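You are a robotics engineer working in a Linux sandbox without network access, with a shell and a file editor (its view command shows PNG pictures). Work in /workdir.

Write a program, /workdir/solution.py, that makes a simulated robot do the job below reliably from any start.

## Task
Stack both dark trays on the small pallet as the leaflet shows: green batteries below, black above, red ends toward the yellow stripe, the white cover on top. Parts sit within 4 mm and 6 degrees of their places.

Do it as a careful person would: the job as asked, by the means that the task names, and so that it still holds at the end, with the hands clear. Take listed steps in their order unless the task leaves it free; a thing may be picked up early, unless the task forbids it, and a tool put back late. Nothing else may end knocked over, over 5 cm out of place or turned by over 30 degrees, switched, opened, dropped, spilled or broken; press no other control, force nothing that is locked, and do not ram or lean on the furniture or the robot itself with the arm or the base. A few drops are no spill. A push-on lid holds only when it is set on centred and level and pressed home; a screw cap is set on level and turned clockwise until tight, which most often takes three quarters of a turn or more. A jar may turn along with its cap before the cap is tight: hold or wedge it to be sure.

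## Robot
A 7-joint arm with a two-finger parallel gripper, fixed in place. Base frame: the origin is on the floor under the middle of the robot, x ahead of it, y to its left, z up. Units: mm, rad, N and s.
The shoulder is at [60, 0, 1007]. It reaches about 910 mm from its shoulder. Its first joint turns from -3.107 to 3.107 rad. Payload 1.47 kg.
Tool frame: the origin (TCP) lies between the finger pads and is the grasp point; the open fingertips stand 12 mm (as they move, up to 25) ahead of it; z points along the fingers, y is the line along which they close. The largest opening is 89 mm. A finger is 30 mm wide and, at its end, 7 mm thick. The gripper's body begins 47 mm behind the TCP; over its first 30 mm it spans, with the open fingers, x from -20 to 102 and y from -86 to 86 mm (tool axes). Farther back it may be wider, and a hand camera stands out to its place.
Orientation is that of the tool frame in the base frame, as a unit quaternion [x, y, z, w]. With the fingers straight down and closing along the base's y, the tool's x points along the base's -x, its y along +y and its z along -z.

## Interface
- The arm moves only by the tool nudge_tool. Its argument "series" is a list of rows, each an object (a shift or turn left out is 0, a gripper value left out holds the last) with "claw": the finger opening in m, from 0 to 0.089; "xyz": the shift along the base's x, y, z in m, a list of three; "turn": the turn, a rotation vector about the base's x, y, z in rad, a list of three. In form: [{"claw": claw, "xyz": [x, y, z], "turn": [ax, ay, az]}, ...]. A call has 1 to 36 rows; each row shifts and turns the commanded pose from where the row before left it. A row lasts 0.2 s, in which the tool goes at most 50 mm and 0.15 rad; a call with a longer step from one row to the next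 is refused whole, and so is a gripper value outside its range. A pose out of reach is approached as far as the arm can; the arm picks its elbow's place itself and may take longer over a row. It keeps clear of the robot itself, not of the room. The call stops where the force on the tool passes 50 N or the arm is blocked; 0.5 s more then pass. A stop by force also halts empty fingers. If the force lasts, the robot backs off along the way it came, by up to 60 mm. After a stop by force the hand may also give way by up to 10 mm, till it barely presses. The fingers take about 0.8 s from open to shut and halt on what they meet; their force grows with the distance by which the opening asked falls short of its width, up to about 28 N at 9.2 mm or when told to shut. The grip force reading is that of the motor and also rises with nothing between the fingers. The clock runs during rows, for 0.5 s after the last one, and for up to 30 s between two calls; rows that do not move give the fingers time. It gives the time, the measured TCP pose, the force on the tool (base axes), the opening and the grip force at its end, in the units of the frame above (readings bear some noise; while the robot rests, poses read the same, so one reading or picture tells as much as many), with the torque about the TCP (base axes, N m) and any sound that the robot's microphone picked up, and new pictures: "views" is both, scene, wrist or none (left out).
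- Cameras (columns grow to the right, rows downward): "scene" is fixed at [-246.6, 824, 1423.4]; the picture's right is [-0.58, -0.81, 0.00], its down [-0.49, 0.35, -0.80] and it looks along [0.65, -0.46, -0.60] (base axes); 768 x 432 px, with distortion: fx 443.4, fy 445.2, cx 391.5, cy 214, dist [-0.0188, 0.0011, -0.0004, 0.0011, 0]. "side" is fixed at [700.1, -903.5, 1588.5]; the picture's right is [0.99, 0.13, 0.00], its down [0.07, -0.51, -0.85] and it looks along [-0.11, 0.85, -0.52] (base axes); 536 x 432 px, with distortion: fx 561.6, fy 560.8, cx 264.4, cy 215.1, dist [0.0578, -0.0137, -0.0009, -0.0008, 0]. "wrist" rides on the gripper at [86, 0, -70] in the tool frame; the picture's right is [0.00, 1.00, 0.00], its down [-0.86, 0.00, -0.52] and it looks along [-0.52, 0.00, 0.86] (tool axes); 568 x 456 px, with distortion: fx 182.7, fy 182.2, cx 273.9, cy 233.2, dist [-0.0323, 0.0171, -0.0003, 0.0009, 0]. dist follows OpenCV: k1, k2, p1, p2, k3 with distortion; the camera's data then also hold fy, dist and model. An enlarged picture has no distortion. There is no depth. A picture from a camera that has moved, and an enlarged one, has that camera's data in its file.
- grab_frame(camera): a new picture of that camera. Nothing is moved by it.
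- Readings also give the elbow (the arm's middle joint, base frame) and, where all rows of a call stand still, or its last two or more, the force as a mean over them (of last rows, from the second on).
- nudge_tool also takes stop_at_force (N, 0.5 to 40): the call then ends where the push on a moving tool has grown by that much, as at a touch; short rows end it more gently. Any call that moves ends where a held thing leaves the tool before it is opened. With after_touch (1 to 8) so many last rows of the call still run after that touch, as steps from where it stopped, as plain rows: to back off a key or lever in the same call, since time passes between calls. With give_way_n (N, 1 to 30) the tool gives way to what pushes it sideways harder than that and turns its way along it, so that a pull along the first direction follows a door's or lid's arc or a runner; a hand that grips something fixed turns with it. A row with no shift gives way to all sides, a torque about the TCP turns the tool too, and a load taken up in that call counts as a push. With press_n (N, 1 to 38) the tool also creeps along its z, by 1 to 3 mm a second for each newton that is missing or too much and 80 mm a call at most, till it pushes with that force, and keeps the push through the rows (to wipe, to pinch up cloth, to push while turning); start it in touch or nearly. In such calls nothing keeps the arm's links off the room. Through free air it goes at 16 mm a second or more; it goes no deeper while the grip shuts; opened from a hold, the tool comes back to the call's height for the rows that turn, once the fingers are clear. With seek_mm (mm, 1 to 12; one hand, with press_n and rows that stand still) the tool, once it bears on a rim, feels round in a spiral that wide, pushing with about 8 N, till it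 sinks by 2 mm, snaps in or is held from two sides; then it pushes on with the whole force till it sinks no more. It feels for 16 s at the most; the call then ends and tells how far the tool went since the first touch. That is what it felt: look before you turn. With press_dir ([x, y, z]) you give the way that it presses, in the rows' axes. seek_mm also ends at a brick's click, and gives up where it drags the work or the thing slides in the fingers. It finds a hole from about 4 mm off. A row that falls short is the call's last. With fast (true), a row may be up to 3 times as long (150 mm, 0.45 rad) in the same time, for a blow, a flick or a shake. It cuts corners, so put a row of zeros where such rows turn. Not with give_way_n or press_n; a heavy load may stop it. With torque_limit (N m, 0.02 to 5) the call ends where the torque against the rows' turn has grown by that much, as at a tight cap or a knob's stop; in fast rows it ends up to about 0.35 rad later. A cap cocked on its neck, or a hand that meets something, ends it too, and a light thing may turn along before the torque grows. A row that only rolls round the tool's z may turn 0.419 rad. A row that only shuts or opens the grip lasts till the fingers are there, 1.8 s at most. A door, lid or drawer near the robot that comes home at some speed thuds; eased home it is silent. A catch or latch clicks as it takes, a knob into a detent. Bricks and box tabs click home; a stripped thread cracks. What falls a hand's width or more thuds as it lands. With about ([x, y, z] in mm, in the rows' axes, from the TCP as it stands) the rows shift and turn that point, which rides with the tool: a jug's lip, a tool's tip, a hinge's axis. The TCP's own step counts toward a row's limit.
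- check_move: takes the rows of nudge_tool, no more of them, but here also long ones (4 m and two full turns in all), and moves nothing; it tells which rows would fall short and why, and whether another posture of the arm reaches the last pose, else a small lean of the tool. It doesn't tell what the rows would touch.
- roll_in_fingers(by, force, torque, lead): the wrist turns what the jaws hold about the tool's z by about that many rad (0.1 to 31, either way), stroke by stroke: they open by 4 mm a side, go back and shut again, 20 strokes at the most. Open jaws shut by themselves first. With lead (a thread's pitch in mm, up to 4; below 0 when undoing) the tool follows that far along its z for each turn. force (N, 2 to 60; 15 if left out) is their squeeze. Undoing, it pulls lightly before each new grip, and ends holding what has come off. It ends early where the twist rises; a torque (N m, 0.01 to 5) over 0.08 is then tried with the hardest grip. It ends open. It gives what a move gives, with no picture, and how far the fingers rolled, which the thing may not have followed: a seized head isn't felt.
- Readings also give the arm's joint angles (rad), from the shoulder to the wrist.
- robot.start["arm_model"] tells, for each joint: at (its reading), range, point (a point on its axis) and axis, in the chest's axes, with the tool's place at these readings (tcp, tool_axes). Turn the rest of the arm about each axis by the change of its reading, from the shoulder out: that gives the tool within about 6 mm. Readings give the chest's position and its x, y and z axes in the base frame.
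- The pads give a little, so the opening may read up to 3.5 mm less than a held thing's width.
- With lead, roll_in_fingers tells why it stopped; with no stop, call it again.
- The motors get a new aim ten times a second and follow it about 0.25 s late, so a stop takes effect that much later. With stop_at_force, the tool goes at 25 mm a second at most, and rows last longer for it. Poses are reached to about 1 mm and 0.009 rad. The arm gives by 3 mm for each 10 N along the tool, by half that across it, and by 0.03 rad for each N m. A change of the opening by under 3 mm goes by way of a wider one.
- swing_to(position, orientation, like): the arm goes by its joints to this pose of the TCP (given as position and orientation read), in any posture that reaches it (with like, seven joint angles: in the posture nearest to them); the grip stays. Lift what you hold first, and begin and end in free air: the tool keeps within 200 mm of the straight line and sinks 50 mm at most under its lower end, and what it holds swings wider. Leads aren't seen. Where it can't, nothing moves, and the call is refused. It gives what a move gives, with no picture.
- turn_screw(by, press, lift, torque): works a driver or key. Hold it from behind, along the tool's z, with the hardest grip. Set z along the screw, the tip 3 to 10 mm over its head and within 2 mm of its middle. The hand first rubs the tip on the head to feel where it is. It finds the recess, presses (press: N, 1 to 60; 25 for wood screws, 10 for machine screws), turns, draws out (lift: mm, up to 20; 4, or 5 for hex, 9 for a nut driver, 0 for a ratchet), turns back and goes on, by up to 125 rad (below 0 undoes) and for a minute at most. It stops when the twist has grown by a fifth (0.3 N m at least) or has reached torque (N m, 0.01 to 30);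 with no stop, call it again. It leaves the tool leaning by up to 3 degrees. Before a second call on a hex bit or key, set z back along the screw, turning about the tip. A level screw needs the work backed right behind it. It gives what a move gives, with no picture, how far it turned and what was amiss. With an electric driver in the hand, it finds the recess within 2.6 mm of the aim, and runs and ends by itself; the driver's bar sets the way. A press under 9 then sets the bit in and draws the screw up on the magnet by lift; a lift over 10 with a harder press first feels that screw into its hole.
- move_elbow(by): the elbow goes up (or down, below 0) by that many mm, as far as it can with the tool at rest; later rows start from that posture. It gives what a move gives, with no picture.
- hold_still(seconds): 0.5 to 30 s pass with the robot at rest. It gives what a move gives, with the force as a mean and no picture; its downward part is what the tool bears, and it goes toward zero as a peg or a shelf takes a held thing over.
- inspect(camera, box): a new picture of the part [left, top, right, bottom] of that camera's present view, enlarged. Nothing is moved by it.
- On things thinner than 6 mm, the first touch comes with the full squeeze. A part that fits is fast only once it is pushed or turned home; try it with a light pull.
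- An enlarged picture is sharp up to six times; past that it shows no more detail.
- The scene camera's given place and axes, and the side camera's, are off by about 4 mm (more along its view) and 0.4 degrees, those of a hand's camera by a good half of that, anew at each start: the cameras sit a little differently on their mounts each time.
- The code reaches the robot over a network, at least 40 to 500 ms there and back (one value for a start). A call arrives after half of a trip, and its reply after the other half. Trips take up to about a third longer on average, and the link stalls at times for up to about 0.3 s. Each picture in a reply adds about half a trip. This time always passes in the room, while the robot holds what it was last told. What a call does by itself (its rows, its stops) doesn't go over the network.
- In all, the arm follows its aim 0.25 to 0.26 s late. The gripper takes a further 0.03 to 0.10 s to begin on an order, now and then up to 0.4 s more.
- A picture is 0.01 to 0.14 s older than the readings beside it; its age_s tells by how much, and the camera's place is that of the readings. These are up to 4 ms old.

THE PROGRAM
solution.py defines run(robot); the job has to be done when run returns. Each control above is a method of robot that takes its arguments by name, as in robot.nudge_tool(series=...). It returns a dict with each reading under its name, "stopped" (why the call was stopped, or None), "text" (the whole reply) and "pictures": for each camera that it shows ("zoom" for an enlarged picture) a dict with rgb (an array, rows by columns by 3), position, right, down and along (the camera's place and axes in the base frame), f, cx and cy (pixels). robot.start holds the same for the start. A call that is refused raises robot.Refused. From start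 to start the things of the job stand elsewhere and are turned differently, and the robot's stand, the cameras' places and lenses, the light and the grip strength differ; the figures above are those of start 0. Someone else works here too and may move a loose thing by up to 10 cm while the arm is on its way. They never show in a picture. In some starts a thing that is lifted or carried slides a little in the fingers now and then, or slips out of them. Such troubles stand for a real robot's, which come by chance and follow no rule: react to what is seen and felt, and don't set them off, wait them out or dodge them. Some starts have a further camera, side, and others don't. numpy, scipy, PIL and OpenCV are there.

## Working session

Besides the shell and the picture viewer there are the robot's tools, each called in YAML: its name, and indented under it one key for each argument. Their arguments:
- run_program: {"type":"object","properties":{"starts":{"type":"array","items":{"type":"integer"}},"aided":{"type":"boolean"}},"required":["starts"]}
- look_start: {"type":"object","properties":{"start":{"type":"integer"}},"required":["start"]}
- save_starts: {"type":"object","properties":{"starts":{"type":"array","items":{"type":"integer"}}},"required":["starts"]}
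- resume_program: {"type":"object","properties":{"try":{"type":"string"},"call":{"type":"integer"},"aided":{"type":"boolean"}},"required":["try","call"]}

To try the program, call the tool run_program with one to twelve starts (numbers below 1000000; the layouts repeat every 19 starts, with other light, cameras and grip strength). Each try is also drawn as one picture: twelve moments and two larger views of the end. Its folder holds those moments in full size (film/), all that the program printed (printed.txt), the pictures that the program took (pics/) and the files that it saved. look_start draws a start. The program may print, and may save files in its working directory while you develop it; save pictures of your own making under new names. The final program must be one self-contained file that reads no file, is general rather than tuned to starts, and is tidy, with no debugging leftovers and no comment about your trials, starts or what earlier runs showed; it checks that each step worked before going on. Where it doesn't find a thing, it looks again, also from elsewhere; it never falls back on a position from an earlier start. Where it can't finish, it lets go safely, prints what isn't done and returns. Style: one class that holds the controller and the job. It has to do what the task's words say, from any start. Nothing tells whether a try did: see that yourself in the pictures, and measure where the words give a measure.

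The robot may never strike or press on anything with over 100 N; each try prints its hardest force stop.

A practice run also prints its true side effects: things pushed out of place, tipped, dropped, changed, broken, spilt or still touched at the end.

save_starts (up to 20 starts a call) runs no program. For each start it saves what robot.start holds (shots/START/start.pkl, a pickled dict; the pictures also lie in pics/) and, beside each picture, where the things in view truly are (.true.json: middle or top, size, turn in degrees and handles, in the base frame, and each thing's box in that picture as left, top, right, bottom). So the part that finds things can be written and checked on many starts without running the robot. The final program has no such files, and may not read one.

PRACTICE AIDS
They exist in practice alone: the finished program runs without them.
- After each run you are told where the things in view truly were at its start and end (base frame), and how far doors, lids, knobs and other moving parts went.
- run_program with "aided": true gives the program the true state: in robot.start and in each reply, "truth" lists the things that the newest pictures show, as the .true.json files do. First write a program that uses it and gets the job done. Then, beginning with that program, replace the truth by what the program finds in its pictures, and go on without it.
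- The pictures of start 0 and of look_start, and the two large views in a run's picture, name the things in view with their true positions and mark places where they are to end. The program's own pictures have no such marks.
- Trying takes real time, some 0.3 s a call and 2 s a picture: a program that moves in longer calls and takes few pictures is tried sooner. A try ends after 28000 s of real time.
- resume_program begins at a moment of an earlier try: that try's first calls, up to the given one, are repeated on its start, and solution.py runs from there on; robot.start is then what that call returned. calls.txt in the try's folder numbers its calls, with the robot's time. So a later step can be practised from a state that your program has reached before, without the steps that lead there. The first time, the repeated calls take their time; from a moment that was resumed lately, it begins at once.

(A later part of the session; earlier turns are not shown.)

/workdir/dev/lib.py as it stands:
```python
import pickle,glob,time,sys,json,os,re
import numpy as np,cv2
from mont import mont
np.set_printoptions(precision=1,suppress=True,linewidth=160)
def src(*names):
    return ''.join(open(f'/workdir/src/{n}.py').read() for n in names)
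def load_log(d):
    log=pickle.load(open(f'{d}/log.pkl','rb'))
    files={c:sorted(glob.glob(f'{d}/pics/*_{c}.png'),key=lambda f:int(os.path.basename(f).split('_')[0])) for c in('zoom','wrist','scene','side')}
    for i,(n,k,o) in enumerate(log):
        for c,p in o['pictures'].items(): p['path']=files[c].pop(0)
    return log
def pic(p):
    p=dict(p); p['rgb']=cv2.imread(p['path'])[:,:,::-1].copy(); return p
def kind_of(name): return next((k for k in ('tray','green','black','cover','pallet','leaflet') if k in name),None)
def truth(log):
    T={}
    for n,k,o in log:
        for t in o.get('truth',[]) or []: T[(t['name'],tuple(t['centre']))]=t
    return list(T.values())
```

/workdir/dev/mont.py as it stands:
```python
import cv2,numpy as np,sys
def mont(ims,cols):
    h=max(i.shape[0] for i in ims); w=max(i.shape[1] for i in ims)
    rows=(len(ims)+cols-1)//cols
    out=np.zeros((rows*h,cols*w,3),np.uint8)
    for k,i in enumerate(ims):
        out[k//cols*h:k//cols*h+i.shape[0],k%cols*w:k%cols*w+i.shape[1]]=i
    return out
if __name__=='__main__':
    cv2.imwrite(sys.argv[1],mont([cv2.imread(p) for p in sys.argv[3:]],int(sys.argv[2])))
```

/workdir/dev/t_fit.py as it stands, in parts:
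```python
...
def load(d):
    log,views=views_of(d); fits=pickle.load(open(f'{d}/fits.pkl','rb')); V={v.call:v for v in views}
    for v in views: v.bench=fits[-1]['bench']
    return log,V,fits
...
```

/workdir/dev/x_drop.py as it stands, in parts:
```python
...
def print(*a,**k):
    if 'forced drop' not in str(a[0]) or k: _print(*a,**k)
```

```bash
cd /workdir && cat > dev/story.sh <<'EOF'
#!/bin/bash
grep -E '!!|##|locate|aside|SEATED|forget' runs/$1/trace.txt | sed -E 's/\| clock.*//; s/ +/ /g; s/SEATED ([a-z]+) d.*/ok \1/; s/\([0-9.]+s\)//; s/missing //; s/\| w.*//' | awk '{k=$0; sub(/^\[[^]]*\]/,"",k); if(k!=p) print; p=k}' | cut -c1-150
EOF
chmod +x dev/story.sh; for s in 22 25; do echo "== $s"; dev/story.sh 013_start$s; done
```

```text
== 22
[49 104s] ok tray
[74 153s] ok green
[187 365s] ok tray
[213 417s] ok black
[252 497s] ## DROP black row 30/34 tilt [519. 451.9 987.4]
[252 497s] !! travel forced drop 
[254 501s] forget black [504.2 463.1 940. ]
[268 527s] locate [512.6 456.8 740.5] ['black'] -> ('black', '[504. 448.8 877.4] yaw 45.4 up [-62.1 61.4 48.7]') 
[276 551s] aside 1 None
[284 582s] aside 2 [126.6 617. 740.5] yaw -90.0 up [ 0. 0. 100.]
[295 607s] ## DROP black row 22/41 [319.4 425.1 904.9]
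[295 607s] !! travel forced drop 
[297 610s] forget black [319.6 425.4 854. ]
[311 635s] locate [319.5 425.2 740.5] ['black'] -> ('black', '[417.3 359.3 747.6] yaw -79.9 up [16.6 14.4 97.6]') 
[319 666s] aside 2 [566.6 187. 740.5] yaw -150.0 up [ 0. 0. 100.]
[344 723s] !! NOT ok black
[352 739s] aside 1 None
[360 777s] aside 2 [676.6 57. 740.5] yaw 180.0 up [ 0. 0. 100.]
[384 822s] !! NOT ok black
[392 835s] aside 1 None
[400 871s] aside 2 [126.6 617. 740.5] yaw -90.0 up [ 0. 0. 100.]
[428 928s] !! NOT ok black
[436 946s] aside 1 None
[444 973s] aside 2 [676.6 57. 740.5] yaw 180.0 up [ 0. 0. 100.]
[455 1002s] ## DROP black row 11/54 [339. 601.5 901. ]
[455 1002s] !! travel forced drop 
[457 1006s] forget black [343.2 612.6 850. ]
[471 1032s] locate [343.3 612.6 740.5] ['black'] -> ('black', '[253.5 616.7 739.9] yaw -102.9 up [ -1. -0.1 100. ]') 
[479 1056s] aside 1 None
[487 1087s] aside 2 [676.6 57. 740.5] yaw 180.0 up [ 0. 0. 100.]
[514 1142s] !! NOT ok black
[522 1156s] aside 1 None
[530 1188s] aside 2 [126.6 617. 740.5] yaw -90.0 up [ 0. 0. 100.]
[545 1221s] ## DROP black row 40/55 tilt [551.5 451.8 971.6]
[545 1221s] !! travel forced drop 
[547 1224s] forget black [580.5 449.7 929.8]
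[561 1251s] locate [564.1 450.9 740.5] ['black'] -> ('black', '[728.3 418.1 752.1] yaw -90.5 up [-100. 0.9 1.7]') 
[569 1279s] aside 2 [587.8 117. 788.5] yaw 180.0 up [100. -0. 0.]
[580 1311s] !! follow it slipped out of the fingers 
[582 1314s] forget black [726.6 380.6 834. ]
[596 1343s] locate [698.8 388. 740.5] ['black'] -> ('black', '[728. 418.5 752.7] yaw -90.6 up [-100. 1.1 -1.8]') 
[604 1365s] aside 2 [587.8 117. 788.5] yaw 180.0 up [100. -0. 0.]
[617 1403s] ## DROP black row 32/45 tilt [654.4 175.1 898.8]
[617 1403s] !! travel forced drop 
[619 1406s] forget black [634.3 157.4 874.5]
[633 1433s] locate [652.1 179.8 740.5] ['black'] -> ('black', '[543.5 170.3 752.8] yaw 137.9 up [67.1 74.1 -3.4]') 
[641 1452s] aside 2 [657.8 47. 788.5] yaw 180.0 up [100. -0. 0.]
[665 1504s] !! NOT ok black
[673 1517s] aside 2 [126.6 588.2 788.5] yaw -90.0 up [ 0. 100. 0.]
[699 1576s] !! NOT ok black
[707 1595s] aside 2 [657.8 57. 788.5] yaw 180.0 up [100. -0. 0.]
[738 1663s] !! NOT ok black
[746 1678s] aside 2 [126.6 588.2 788.5] yaw -90.0 up [ 0. 100. 0.]
[755 1708s] !! follow it slipped out of the fingers 
[757 1711s] forget black [ 530.5 430.2 1008.5]
[771 1737s] locate [551.8 449.6 740.5] ['black'] -> ('black', '[672.9 305.3 752.3] yaw -23.6 up [40.1 91.6 0.1]') 
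[779 1762s] aside 2 [676.6 28.2 752.9] yaw 0.0 up [ 0. 100. 0.]
[806 1834s] !! NOT ok black
[814 1849s] aside 2 [126.6 645.8 788.5] yaw -90.0 up [ -0. -100. 0.]
[838 1910s] !! NOT ok black
[847 1932s] aside 2 [676.6 57. 740.5] yaw 90.0 up [ 0. 0. 100.]
[875 1993s] !! NOT ok black
[883 2005s] aside 1 None
[891 2043s] aside 2 [126.6 617. 740.5] yaw 90.0 up [ 0. 0. 100.]
[919 2102s] !! NOT ok black
[927 2120s] aside 1 None
[935 2161s] aside 2 [676.6 57. 740.5] yaw 0.0 up [ 0. 0. 100.]
[949 2193s] !! follow it slipped out of the fingers 
[951 2196s] forget black [327.6 587.4 899.1]
[965 2223s] locate [327.5 587.2 740.5] ['black'] -> ('black', '[288.7 594.1 739.9] yaw 75.5 up [ -0.7 0. 100. ]') 
[973 2253s] aside 1 None
[981 2288s] aside 2 [136.6 607. 740.5] yaw 90.0 up [ 0. 0. 100.]
[1010 2339s] !! NOT ok black
[1010 2339s] !! place a black battery could not be found or put in its place 
== 25
[44 120s] ## DROP tray row 18/20 [ 575.6 -150.5 844. ]
[44 120s] !! travel forced drop 
[46 123s] forget tray [ 575.4 -150.5 814.4]
[60 151s] locate [ 575.7 -150.5 740. ] ['tray'] -> ('tray', '[ 583.5 -182. 784.6] yaw 87.4 up [-0.8 4. 99.9]') 
[86 211s] ok tray
[114 264s] ok green
[154 352s] ## DROP green row 28/44 tilt [468.8 -16.5 927.1]
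[154 352s] !! travel forced drop 
[156 355s] forget green [487.3 -13.8 879.7]
[170 384s] locate [476.9 -15.3 740. ] ['green'] -> ('green', '[413.1 -12.1 754.9] yaw 84.7 up [99.3 -9.2 -8. ]') 
[178 408s] aside 1 [ 360.3 -464.5 788. ] yaw 120.0 up [ 50. -86.6 0. ]
[204 466s] !! NOT ok green
[212 479s] aside 1 [565.9 60.6 788. ] yaw 180.0 up [100. -0. 0.]
[223 510s] ## DROP green row 32/42 [632.4 -9.8 942.1]
[223 510s] !! travel forced drop 
[225 513s] forget green [603.6 -6. 917.2]
[239 540s] locate [632.2 -9.8 740. ] ['green'] -> ('green', '[747. -11.4 753.3] yaw -2.1 up [ -3.7 -99.9 -3.2]') 
[247 564s] aside 1 None
[273 632s] ok green
[281 647s] aside 1 None
[339 851s] !! place a green battery could not be found or put in its place 
```

```bash
cd /workdir && for s in 27 30; do echo "== $s"; dev/story.sh 013_start$s; done
```

```text
== 27
[51 127s] ok tray
[63 161s] ## DROP green row 19/22 tilt [484.9 396.9 951.7]
[63 161s] !! travel forced drop 
[65 165s] forget green [501.8 415.3 907.3]
[79 197s] locate [492.3 404.9 740.1] ['green'] -> ('green', '[516.3 363.7 819.5] yaw -15.2 up [24.4 94.5 21.8]') 
[87 223s] aside 1 [332.7 540.3 788.1] yaw 60.0 up [-50. -86.6 0. ]
[99 263s] !! follow it slipped out of the fingers 
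[101 267s] forget green [351.5 550.2 863.9]
[115 300s] locate [344.1 522.4 740.1] ['green'] -> ('green', '[348.4 621.4 740. ] yaw 108.6 up [ -0.2 -0.1 100. ]') 
[143 373s] ok green
[213 547s] !! follow it slipped out of the fingers 
[215 551s] forget green [393.1 481.4 815.3]
[229 584s] locate [393.1 481.5 740.1] ['green'] -> ('green', '[345.7 504.7 740.3] yaw -171.0 up [ 0.1 0. 100. ]') 
[243 632s] ## DROP green row 13/35 tilt [437.4 452.7 929.1]
[243 632s] !! travel forced drop 
[245 636s] forget green [423.9 454.6 880. ]
[259 669s] locate [431.5 453.5 740.1] ['green'] -> None 
[270 708s] locate [378.8 505.3 740.1] ['green'] -> ('green', '[266. 384.5 752.8] yaw 12.5 up [-21.7 97.6 -1.3]') 
[278 734s] aside 1 [118.3 574.2 788.1] yaw -90.0 up [ -0. -100. 0.]
[305 803s] !! NOT ok green
[315 833s] ## DROP green row 18/53 tilt [244.8 428.8 926.5]
[315 833s] !! travel forced drop 
[317 837s] forget green [292.9 426. 869. ]
[321 843s] !! follow the arm fell short 
[351 882s] !! place a green battery could not be found or put in its place 
== 30
[35 79s] ## DROP tray row 14/20 [505.9 389.4 844.2]
[35 79s] !! travel forced drop 
[37 82s] forget tray [505.8 389.4 814.6]
[51 107s] locate [505.9 389.4 740.3] ['tray'] -> None 
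[62 144s] locate [511.5 370.9 740.3] ['tray'] -> ('tray', '[471.8 493.1 779.6] yaw 105.2 up [ 0.9 3.2 99.9]') 
[66 163s] !! pick it is no longer where it was seen 
[68 166s] forget tray [469.7 494.1 779.4]
[82 192s] locate [470. 495.4 740.3] ['tray'] -> ('tray', '[476.5 475.8 779.7] yaw -74.8 up [ 0.2 2.9 100. ]') 
[110 251s] ok tray
[134 295s] ok green
[146 319s] !! follow it slipped out of the fingers 
[148 322s] forget green [256.2 414.9 814.7]
[162 348s] locate [256.3 414.8 740.3] ['green'] -> ('green', '[194.7 452.5 740.4] yaw 129.0 up [ 0.2 0.1 100. ]') 
[188 405s] ok green
[199 431s] ## DROP green row 27/33 tilt [482.6 418.7 946. ]
[199 431s] !! travel forced drop 
[201 434s] forget green [488.2 430.2 896.7]
[215 458s] locate [485. 423.7 740.3] ['green'] -> None 
[225 490s] locate [511.5 370.9 740.3] ['green'] -> None 
[236 524s] locate [341.9 540.7 740.3] ['green'] -> ('green', '[523.6 615. 740.2] yaw -75.3 up [ -0.5 -0.5 100. ]') 
[253 566s] !! see_grip it sits in the fingers in no known way 
[254 574s] ## DROP green row 26/28 tilt [526.7 597.1 899.5]
[254 574s] !! travel forced drop 
[256 577s] forget green [516.3 625.8 851.6]
[270 604s] locate [519.6 619.7 740.3] ['green'] -> ('green', '[489.9 564.8 773.7] yaw -78.9 up [-97.8 -20.8 -3.1]') 
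[278 628s] aside 1 [257.1 535.9 788.3] yaw -120.0 up [50. 86.6 0. ]
[301 675s] !! NOT ok green
[309 689s] aside 1 [111.5 632.1 788.3] yaw -90.0 up [ 0. 100. 0.]
[318 714s] ## DROP green row 10/16 [130. 651.8 888.5]
[318 714s] !! travel forced drop 
[320 717s] forget green [128.5 622.9 863.4]
[334 742s] locate [130. 651.7 740.3] ['green'] -> None 
[345 775s] locate [172.3 710.4 740.3] ['green'] -> None 
[356 812s] locate [ 30.8 569.1 740.3] ['green'] -> None 
[366 838s] locate [341.9 540.7 740.3] ['green'] -> None 
[377 872s] ## DROP green row 27/52 [285.7 406.6 864.9]
[377 872s] !! travel forced drop 
[379 875s] forget green [286. 406.4 814. ]
[393 902s] locate [285.8 406.5 740.3] ['green'] -> ('green', '[257.4 412.8 739.9] yaw 161.3 up [ -0. -0.3 100. ]') 
[393 902s] locate [285.8 406.5 740.3] ['green'] -> None 
[404 950s] locate [200.4 399.3 740.3] ['green'] -> None 
[414 976s] locate [341.9 540.7 740.3] ['green'] -> None 
[424 1000s] locate [370. 229.5 740.3] ['green'] -> None 
[450 1052s] ok green
[468 1091s] locate [511.5 370.9 740.3] ['green'] -> None 
[474 1117s] !! follow the arm fell short 
[492 1160s] locate [511.5 370.9 740.3] ['green'] -> None 
[498 1189s] !! follow the arm fell short 
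[498 1189s] !! place a green battery could not be found or put in its place 
```

```bash
cd /workdir && python3 dev/t_loc.py 013_start22:0 013_start25:2 013_start30:8 013_start30:4 | cut -c1-140; grep -m2 'fell short' runs/013_start27/trace.txt | cut -c1-100;  python3 - <<'EOF'
import sys; sys.path.insert(0,'dev')
from lib import *
for d,cs in(('013_start27',(317,319,320,321,322,323)),('013_start30',(472,474,498))):
    log=pickle.load(open(f'runs/{d}/log.pkl','rb'))
    for c in cs:
        n,k,o=log[c]; print(d,c,n,len(k.get('series',[])),o.get('position'),o.get('orientation'),o.get('joint angles'),o.get('stopped'),'|',o['text'].split('\n')[-1][:200] if 'short' in o['text'] or 'reach' in o['text'] else '')
EOF
```

```text
013_start22:0 black 0.37->0.36 sup 0.71 [486.1 466.1 891.3] x [69.4 71.9 -2.3] z [-63.2  62.5  45.8]
013_start22:0 black 0.35->0.13 sup 0.26 [480.9 440.1 883.2] x [ 25.5 -87.  -42.3] z [-91.7 -35.6  18. ]
013_start22:0 black 0.35->0.36 sup 0.64 [486.3 465.2 891.2] x [67.9 73.  -7.2] z [-65.5  64.8  38.8]
013_start22:0 black 0.32->0.26 sup 0.74 [453.8 499.3 896.1] x [70.3 71.1  1.2] z [-15.   13.2  98. ]
013_start25:2 green 0.48->0.37 sup 0.33 [739.1 -40.6 773.6] x [77.3 -2.7 63.3] z [ -4.8 -99.9   1.5]
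013_start25:2 green 0.47->0.38 sup 0.29 [740.4 -41.1 772.1] x [78.1 -3.2 62.4] z [ -8.7 -99.4   5.8]
013_start25:2 green 0.42->0.36 sup 0.77 [746.2 -40.4 752.9] x [99.9 -4.4  0.5] z [ -4.3 -99.8  -3.8]
013_start25:2 green 0.40->0.37 sup 0.70 [746.6 -40.4 753.6] x [99.9 -4.4  2.5] z [ -4.3 -99.8  -4.7]
013_start30:8 green 0.29->0.18 sup 0.13 [219.9 615.9 771.8] x [69.4 62.5 35.6] z [-51.5  77.8 -36. ]
013_start30:8 green 0.29->0.19 sup 0.12 [219.2 617.2 775.8] x [68.7 58.3 43.4] z [-48.9  81.2 -31.8]
013_start30:8 green 0.30->0.16 sup 0.11 [217.2 615.8 775.7] x [74.3 54.3 39.2] z [-44.6  83.8 -31.5]
013_start30:8 green 0.29->0.24 sup 0.14 [220.7 617.2 770.5] x [67.5 70.3 22.5] z [-56.5  68.8 -45.5]
013_start30:4 green 0.35->0.30 sup 0.23 [527.1 605.9 784.5] x [-20.9 -45.  -86.8] z [-73.3  66.  -16.6]
013_start30:4 green 0.36->0.30 sup 0.20 [525.6 602.  781.1] x [-22.7 -53.9 -81.1] z [-94.9  30.8   6.1]
013_start30:4 green 0.34->0.21 sup 0.21 [524.3 597.4 784.3] x [-20.9 -38.4 -90. ] z [-94.7  30.9   8.8]
013_start30:4 green 0.33->0.22 sup 0.22 [525.  597.9 785.1] x [-20.7 -36.  -91. ] z [-91.4  40.3   4.8]
[321 843s] !! follow the arm fell short | w 46.5 F [-0.2, 0.4, -0.1] | 
[323 846s] !! follow the arm fell short | w 54.2 F [0.4, -0.6, -0.1] | 
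013_start27 317 nudge_tool 7 [238.5, 443.5, 972.2] [0.955, 0.214, 0.133, 0.153] [1.401, 0.731, -0.047, 1.077, 2.803, -1.511, -2.169] None | 
013_start27 319 nudge_tool 36 [237.1, 441.2, 1031.2] [0.956, 0.214, 0.134, 0.151] [1.557, 0.777, -0.471, 0.869, 3.072, -1.656, -2.393] None | chest axes: [[1.0, 0.0, 0.0], [0.0, 1.0, 0.0], [0.0, 0.0, 1.0]]
013_start27 320 nudge_tool 36 [237.3, 440.3, 1030.3] [0.958, 0.205, 0.135, 0.15] [1.562, 0.77, -0.473, 0.885, 3.072, -1.648, -2.372] None | chest axes: [[1.0, 0.0, 0.0], [0.0, 1.0, 0.0], [0.0, 0.0, 1.0]]
013_start27 321 nudge_tool 2 [237.3, 439.9, 1030.3] [0.958, 0.205, 0.135, 0.15] [1.562, 0.768, -0.473, 0.887, 3.072, -1.648, -2.372] None | 
013_start27 322 nudge_tool 1 [237.3, 439.9, 1030.3] [0.958, 0.205, 0.135, 0.15] [1.562, 0.768, -0.473, 0.887, 3.072, -1.648, -2.372] None | 
013_start27 323 nudge_tool 7 [237.1, 440.2, 1032.4] [0.958, 0.205, 0.135, 0.15] [1.559, 0.77, -0.471, 0.878, 3.07, -1.655, -2.374] None | chest axes: [[1.0, 0.0, 0.0], [0.0, 1.0, 0.0], [0.0, 0.0, 1.0]]
013_start30 472 nudge_tool 20 [277.0, 308.6, 978.1] [0.95, 0.312, -0.003, -0.001] [2.854, 0.698, -2.122, 2.29, 0.604, 1.323, -0.201] None | 
013_start30 474 nudge_tool 8 [279.2, 290.2, 973.9] [0.95, 0.312, 0.025, -0.011] [3.007, 0.693, -2.251, 2.398, 0.562, 1.22, -0.192] None | chest axes: [[1.0, 0.0, 0.0], [0.0, 1.0, 0.0], [0.0, 0.0, 1.0]]
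013_start30 498 nudge_tool 8 [279.2, 289.0, 972.9] [0.949, 0.315, 0.029, -0.012] [3.021, 0.695, -2.262, 2.409, 0.56, 1.208, -0.197] None | chest axes: [[1.0, 0.0, 0.0001], [0.0, 1.0, 0.0001], [-0.0001, -0.0001, 1.0]]
```

View /workdir/v/m.png

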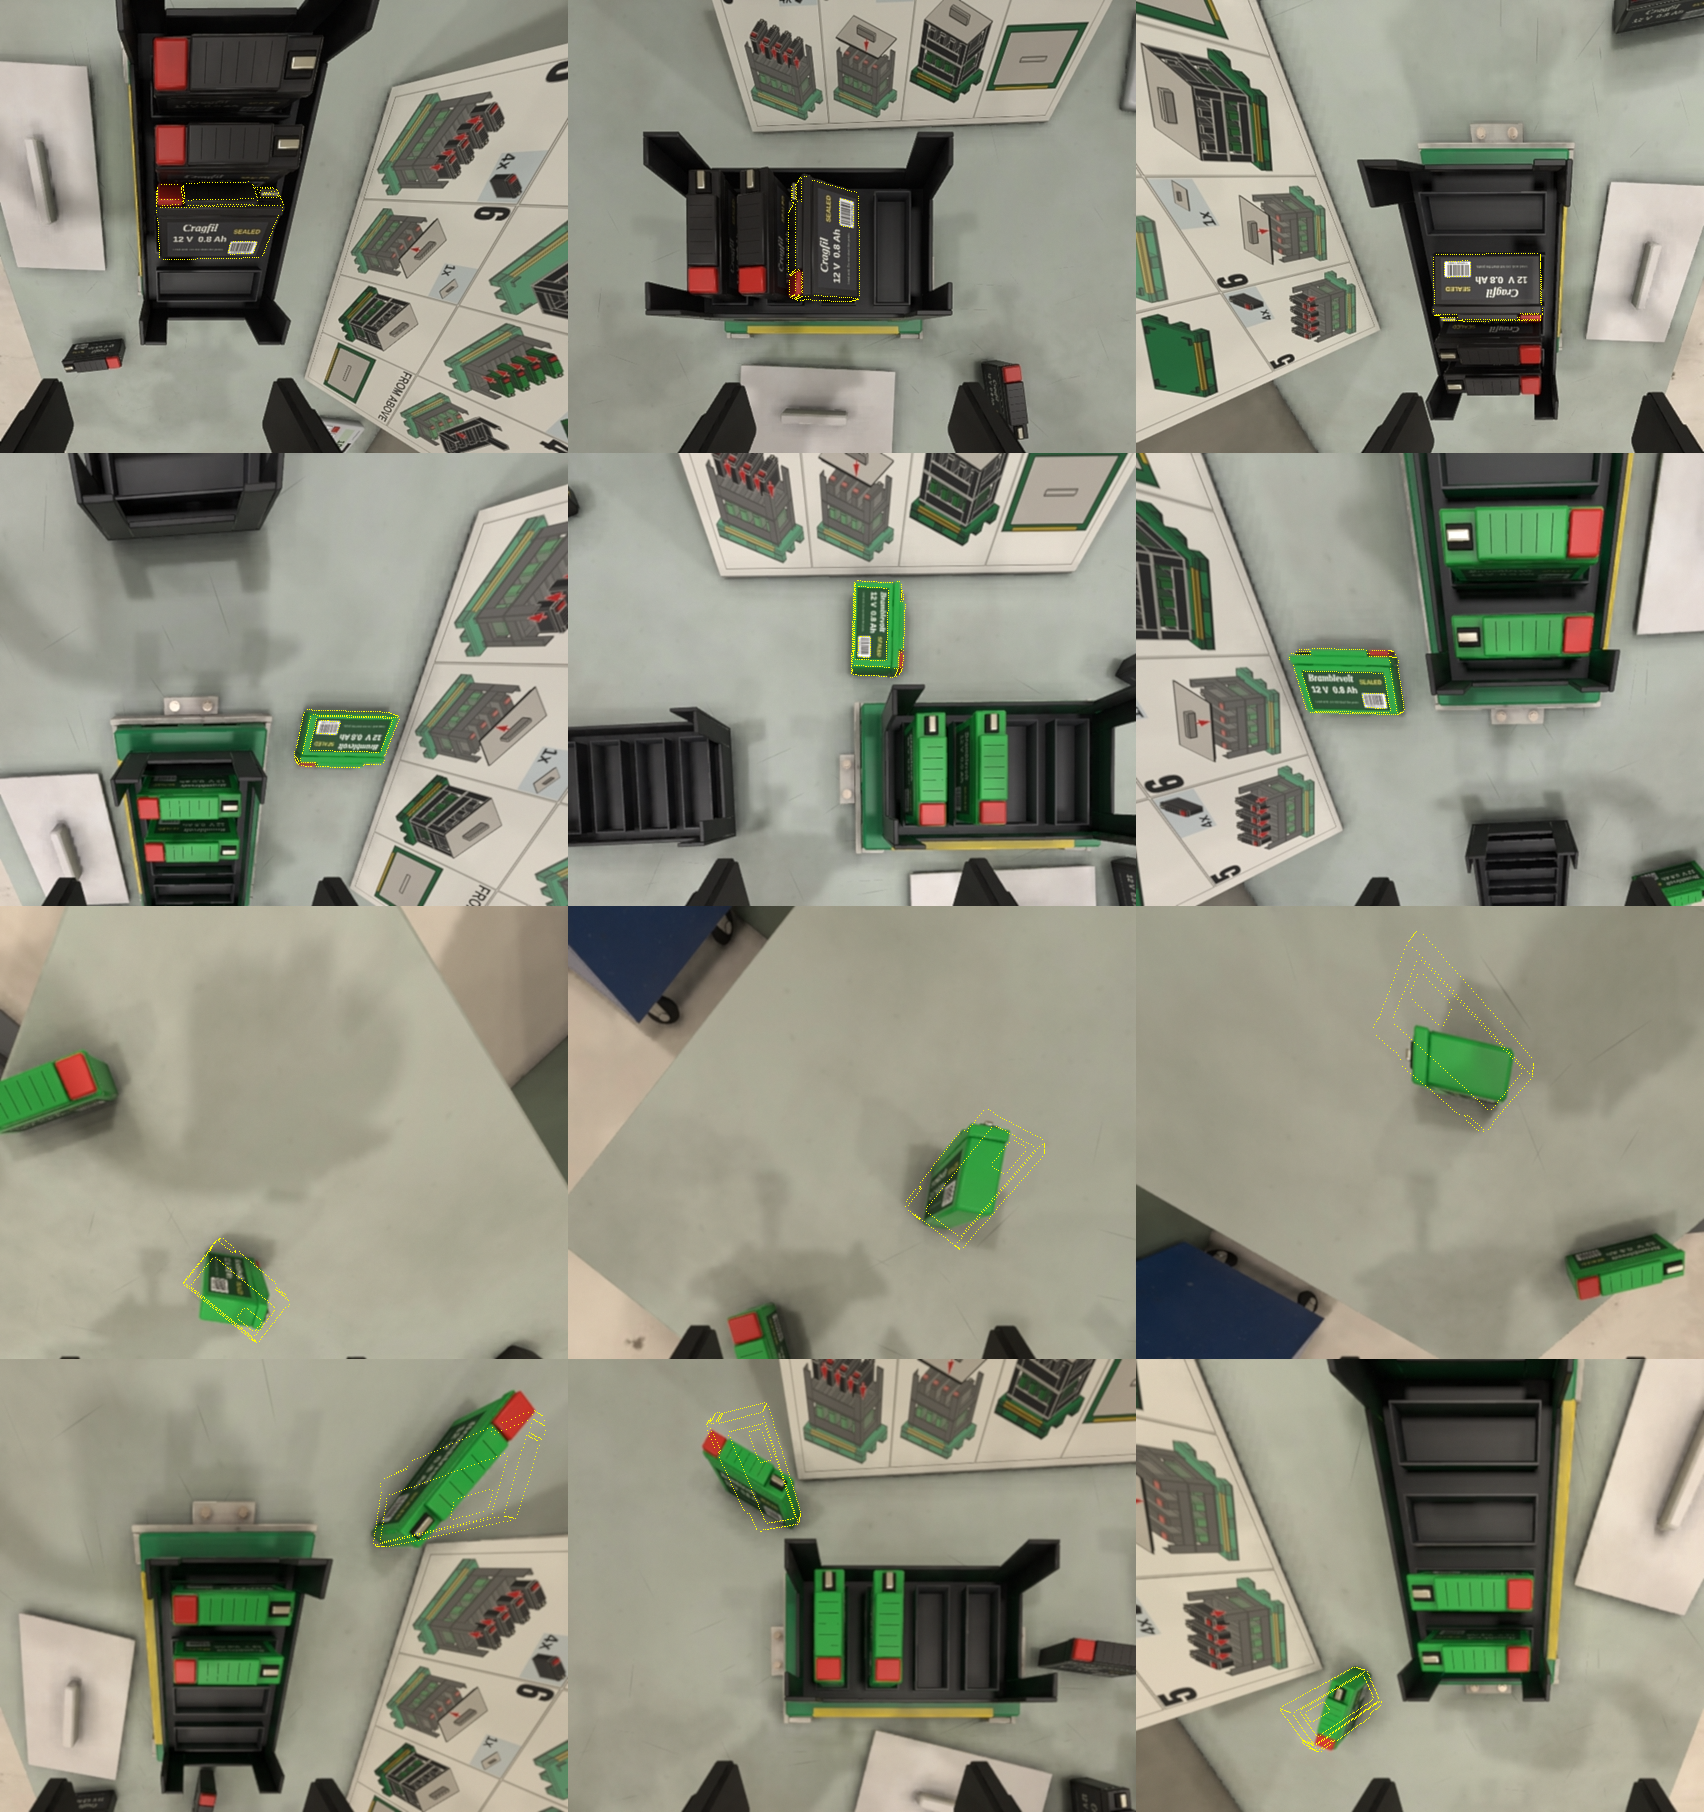

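```bash
cd /workdir && ls && wc -l src/*.py && cat build.sh && cat src/a_geometry.py
```

```text
build.sh
dev
pics
runs
shots
solution.py
src
start0
v
  221 src/a_geometry.py
  418 src/b_vision.py
  101 src/c_paths.py
  106 src/d_grasps.py
  567 src/e_job.py
 1413 total
#!/bin/bash
# build.sh clean | dev [extra files]
cd /workdir
cat src/a_geometry.py src/b_vision.py src/c_paths.py src/d_grasps.py src/e_job.py > solution.py
if [ "$1" != clean ]; then shift; cat dev/recorder.py dev/trace.py "$@" >> solution.py; fi
python3 -c "import ast;ast.parse(open('solution.py').read())"; wc -l solution.py
"""Stack two trays of batteries and a cover on the pallet, in the leaflet's order.

Units are mm, rad and N. A pose is a 4 x 4 matrix in the robot's base frame. A thing's
own frame has its origin in the middle of its underside, x along its length and z up.
A battery's red end lies toward -x, the pallet's yellow stripe toward -y.
"""
from functools import lru_cache
from itertools import product
from types import SimpleNamespace as Record

import cv2
import numpy as np
from numpy.linalg import inv, norm
from scipy.ndimage import maximum_filter
from scipy.spatial.transform import Rotation

X, Y, Z = np.eye(3)
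DEG = np.pi / 180


# ---------------------------------------------------------------- poses

def turn(vector):
    return Rotation.from_rotvec(vector).as_matrix()


def turn_between(start, end):
    """The rotation vector (base axes) that takes one pose's axes to the other's."""
    return Rotation.from_matrix(end[:3, :3] @ start[:3, :3].T).as_rotvec()


def make_pose(axes=np.eye(3), place=(0, 0, 0)):
    pose = np.eye(4)
    pose[:3, :3], pose[:3, 3] = axes, place
    return pose


def level_pose(place, yaw=0.0):
    return make_pose(turn(yaw * Z), place)


def shifted(pose, shift):
    return make_pose(pose[:3, :3], pose[:3, 3] + shift)


def apply(pose, points):
    return np.asarray(points) @ pose[:3, :3].T + pose[:3, 3]


def heading(vector):
    return np.arctan2(vector[1], vector[0])


def toward(angle):
    return np.array([np.cos(angle), np.sin(angle), 0.0])


def wrap(angle):
    return (angle + np.pi) % (2 * np.pi) - np.pi


def unit(vectors):
    return vectors / (norm(vectors, axis=-1, keepdims=True) + 1e-12)


def dots(a, b):
    return (a * b).sum(-1)


def fingers_down(yaw):
    """Tool axes with the fingers straight down and the camera's side toward yaw."""
    return turn(yaw * Z) @ np.diag([1.0, -1.0, -1.0])


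# ---------------------------------------------------------------- shapes

BENCH, DARK, RIM, SHADE = (150, 150, 135), (52, 50, 49), (66, 64, 63), (33, 33, 33)
GREEN, LABEL, DECK, YELLOW = (60, 150, 62), (38, 80, 42), (45, 125, 70), (200, 170, 45)
WHITE, PAPER, METAL = (190, 178, 170), (200, 190, 170), (205, 195, 170)
RED, BARCODE = (195, 60, 52), (170, 170, 165)

DECK_HEIGHT = 40.0      # the pallet's deck over the bench
TRAY_PITCH = 73.0       # from one tray's underside to the next one's
POCKET_FLOOR = 11.8
POCKETS = (-75, -25, 25, 75)
LEAFLET_LEAN = 27 * DEG


def make_shape(parts, step=3.0):
    """A shape of boxes (x range, y range, z range, colour, bevel), with points along their edges."""
    low = np.array([[min(r) for r in part[:3]] for part in parts], float)
    high = np.array([[max(r) for r in part[:3]] for part in parts], float)
    rows = []
    for lo, hi, part in zip(low, high, parts):
        for along, s, t in product(range(3), (-1, 1), (-1, 1)):
            count = int((hi[along] - lo[along] - 2 * part[4] - 1) / step)
            first, second = s * np.eye(3)[(along + 1) % 3], t * np.eye(3)[(along + 2) % 3]
            middle = (lo + hi) / 2 + (first + second) * (hi - lo) / 2
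            rows += [np.r_[middle + (k - (count - 1) / 2) * step * np.eye(3)[along], first, second, part[4]]
                     for k in range(count)]
    rows = np.array(rows)
    corners = np.array(list(product(*zip(low.min(0), high.max(0)))))
    return Record(low=low, high=high, colour=np.array([part[3] for part in parts], float), corners=corners,
                  points=rows[:, :3], first=rows[:, 3:6], second=rows[:, 6:9], bevel=rows[:, 9])


def tray_parts():
    floor = 11
    parts = [((-90, 90), (-45, 45), (0, 7), DARK, 0), ((-110, 110), (-65, 65), (7, floor), DARK, .7)]
    for s in (-1, 1):
        parts += [((-110, 110), (s * 61.1, s * 65), (floor, 39), DARK, .7),
                  ((s * 106.2, s * 110), (-65, 65), (floor, 33), DARK, .7)]
        for t in (-1, 1):
            parts += [((s * 84.3, s * 110), (t * 61.1, t * 65), (floor, 80), DARK, .7),
                      ((s * 106.2, s * 110), (t * 41.2, t * 65), (floor, 80), DARK, .7)]
        for x in POCKETS:
            parts += [((x + s * 15.1, x + s * 16.8), (-52.2, 52.2), (floor, 25.2), RIM, 0),
                      ((x - 16.8, x + 16.8), (s * 50.4, s * 52.2), (floor, 25.2), RIM, 0)]
    return parts


def pallet_parts():
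    deck = DECK_HEIGHT - 1.8        # its rounded edges show a little below its top
    parts = [((-129.9, 129.9), (-79.8, 79.8), (deck - 14, deck), DECK, 2),
             ((-98.6, 98.6), (-79.9, -70.5), (deck - 12, deck + .5), YELLOW, 0)]
    for s, t in product((-1, 1), repeat=2):
        parts += [((s * 85.5, s * 110.1), (t * 60.9, t * 65.2), (deck, deck + 8), DECK, .8),
                  ((s * 105.7, s * 110.1), (t * 41, t * 65.2), (deck, deck + 8), DECK, .8)]
    return parts


def battery_parts(colour, label):
    return [((-47.1, 47.1), (-11.6, 11.6), (0, 45), colour, 1),
            ((-40, 40), (-11.7, 11.7), (1.5, 38.2), label, 0),
            ((14.3, 37.1), (-11.8, 0), (6, 19.6), BARCODE, 0),
            ((-37.1, -14.3), (0, 11.8), (6, 19.6), BARCODE, 0),
            ((-48, 48), (-12.4, 12.4), (45, 52.4), colour, .8),
            ((-27.2, 27.2), (-11.6, 11.6), (52.4, 57.5), colour, 1),
            ((-46.7, -28.2), (-10.4, 10.4), (52.4, 57.6), RED, 1),
            ((29, 45), (-6, 6), (52.4, 54.5), SHADE, .5),
            ((31, 44), (-2.4, 2.4), (54.5, 56.8), METAL, .3)]


SHAPES = {
    'tray': make_shape(tray_parts(), 4),
    'pallet': make_shape(pallet_parts()),
    'green': make_shape(battery_parts(GREEN, LABEL), 2),
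    'black': make_shape(battery_parts(DARK, DARK), 2),
    'cover': make_shape([((-90, 90), (-45, 45), (0, 8.7), WHITE, 0),
                         ((-109.7, 109.7), (-64.8, 64.8), (8.7, 11.2), WHITE, .7),
                         ((-45.3, 45.3), (-8.2, 8.2), (11.2, 37.5), WHITE, 2.5)]),
    'leaflet': make_shape([((-210, 210), (0, 60), (z, z + 33), PAPER, 0) for z in range(0, 297, 33)] +
                          [((-210, 210), (60, 170), (30, 225), PAPER, 0)], 8),
}


def fingertip(opening):
    """How far the fingertips stand ahead of the TCP; the fingers swing on links."""
    return np.sqrt(53.2 ** 2 - (opening / 2 - 10) ** 2) - 28.2


@lru_cache(maxsize=None)
def hand_shape(opening, margin=0.0):
    """The gripper, its camera and the wrist, in the tool frame."""
    tip, half = fingertip(opening), opening / 2
    boxes = [((-24, 24), (-50, 50), (-80, -47)), ((-52, 36), (-52, 52), (-140, -72)),
             ((-48, 48), (-48, 48), (-290, -140))]
    if not margin:
        boxes += [((68, 103), (-14, 14), (-90, -54)), ((30, 70), (-8, 8), (-115, -78))]
    for s in (-1, 1):
        boxes += [((-15, 15), (s * half, s * (half + 7)), (tip - 40, tip - 2)),
                  ((-13, 13), (s * half, s * (half + 7)), (tip - 5, tip)),
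                  ((-8, 8), (s * half, s * (half + 13)), (tip - 40, tip - 9)),
                  ((-5, 5), (s * half, s * (half + 13)), (tip - 12, tip - 6.5)),
                  ((-16, 16), (s * (half - 2), s * (half + 17)), (tip - 53, tip - 40)),
                  ((-16, 16), (s * max(half - 25, 0), s * (half + 30)), (tip - 80, tip - 51)),
                  ((-8, 8), (s * half, s * (half + 43)), (tip - 90, tip - 57))]
    return make_shape([[(min(r) - margin, max(r) + margin) for r in box] + [SHADE, 0] for box in boxes], 5)


def cast(shape, pose, origin, rays):
    """How far each ray goes to the shape, and the shaded colour of the face that it meets."""
    origin, rays = (origin - pose[:3, 3]) @ pose[:3, :3], rays @ pose[:3, :3]
    scale = (1 / np.where(abs(rays) < 1e-9, 1e-9, rays)).astype(np.float32)
    a, b = (shape.low - origin).astype(np.float32), (shape.high - origin).astype(np.float32)
    spans = [(np.outer(scale[:, k], a[:, k]), np.outer(scale[:, k], b[:, k])) for k in range(3)]
    near = np.array([np.minimum(*span) for span in spans])
    enter, leave = near.max(0), np.min([np.maximum(*span) for span in spans], 0)
    enter[(enter > leave) | (enter < 0)] = np.inf
    each, part = np.arange(len(rays)), enter.argmin(1)
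    axis = near[:, each, part].argmax(0)
    upward = -np.sign(rays[each, axis]) * pose[2, axis]
    return enter[each, part], shape.colour[part] * (.5 + .5 * np.maximum(upward, -.3))[:, None]


def cast_all(bodies, origin, rays):
    """The same for a list of (shape, pose); a ray that meets none of them shows the bench."""
    depth, colour = np.full(len(rays), np.inf), np.tile(np.array(BENCH, float), (len(rays), 1))
    for shape, pose in bodies:
        reach, shade = cast(shape, pose, origin, rays)
        nearer = reach < depth
        depth[nearer], colour[nearer] = reach[nearer], shade[nearer]
    return depth, colour


def gap(shape, pose, other, other_pose, limit=30.0):
    """The distance between two shapes, up to the limit; 0 where they overlap."""
    least = limit
    for a, b, between in ((shape, other, inv(other_pose) @ pose), (other, shape, inv(pose) @ other_pose)):
        corners = apply(between, a.corners)
        if (corners.min(0) > b.corners[-1] + least).any() or (corners.max(0) < b.corners[0] - least).any():
            return least
        points = apply(between, a.points)
        points = points[((points > b.corners[0] - least) & (points < b.corners[-1] + least)).all(1)]
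        if len(points):
            squares = sum(np.maximum(np.maximum(b.low[:, k] - points[:, k, None],
                                                points[:, k, None] - b.high[:, k]), 0) ** 2 for k in range(3))
            least = min(least, np.sqrt(squares.min()))
    return least
```

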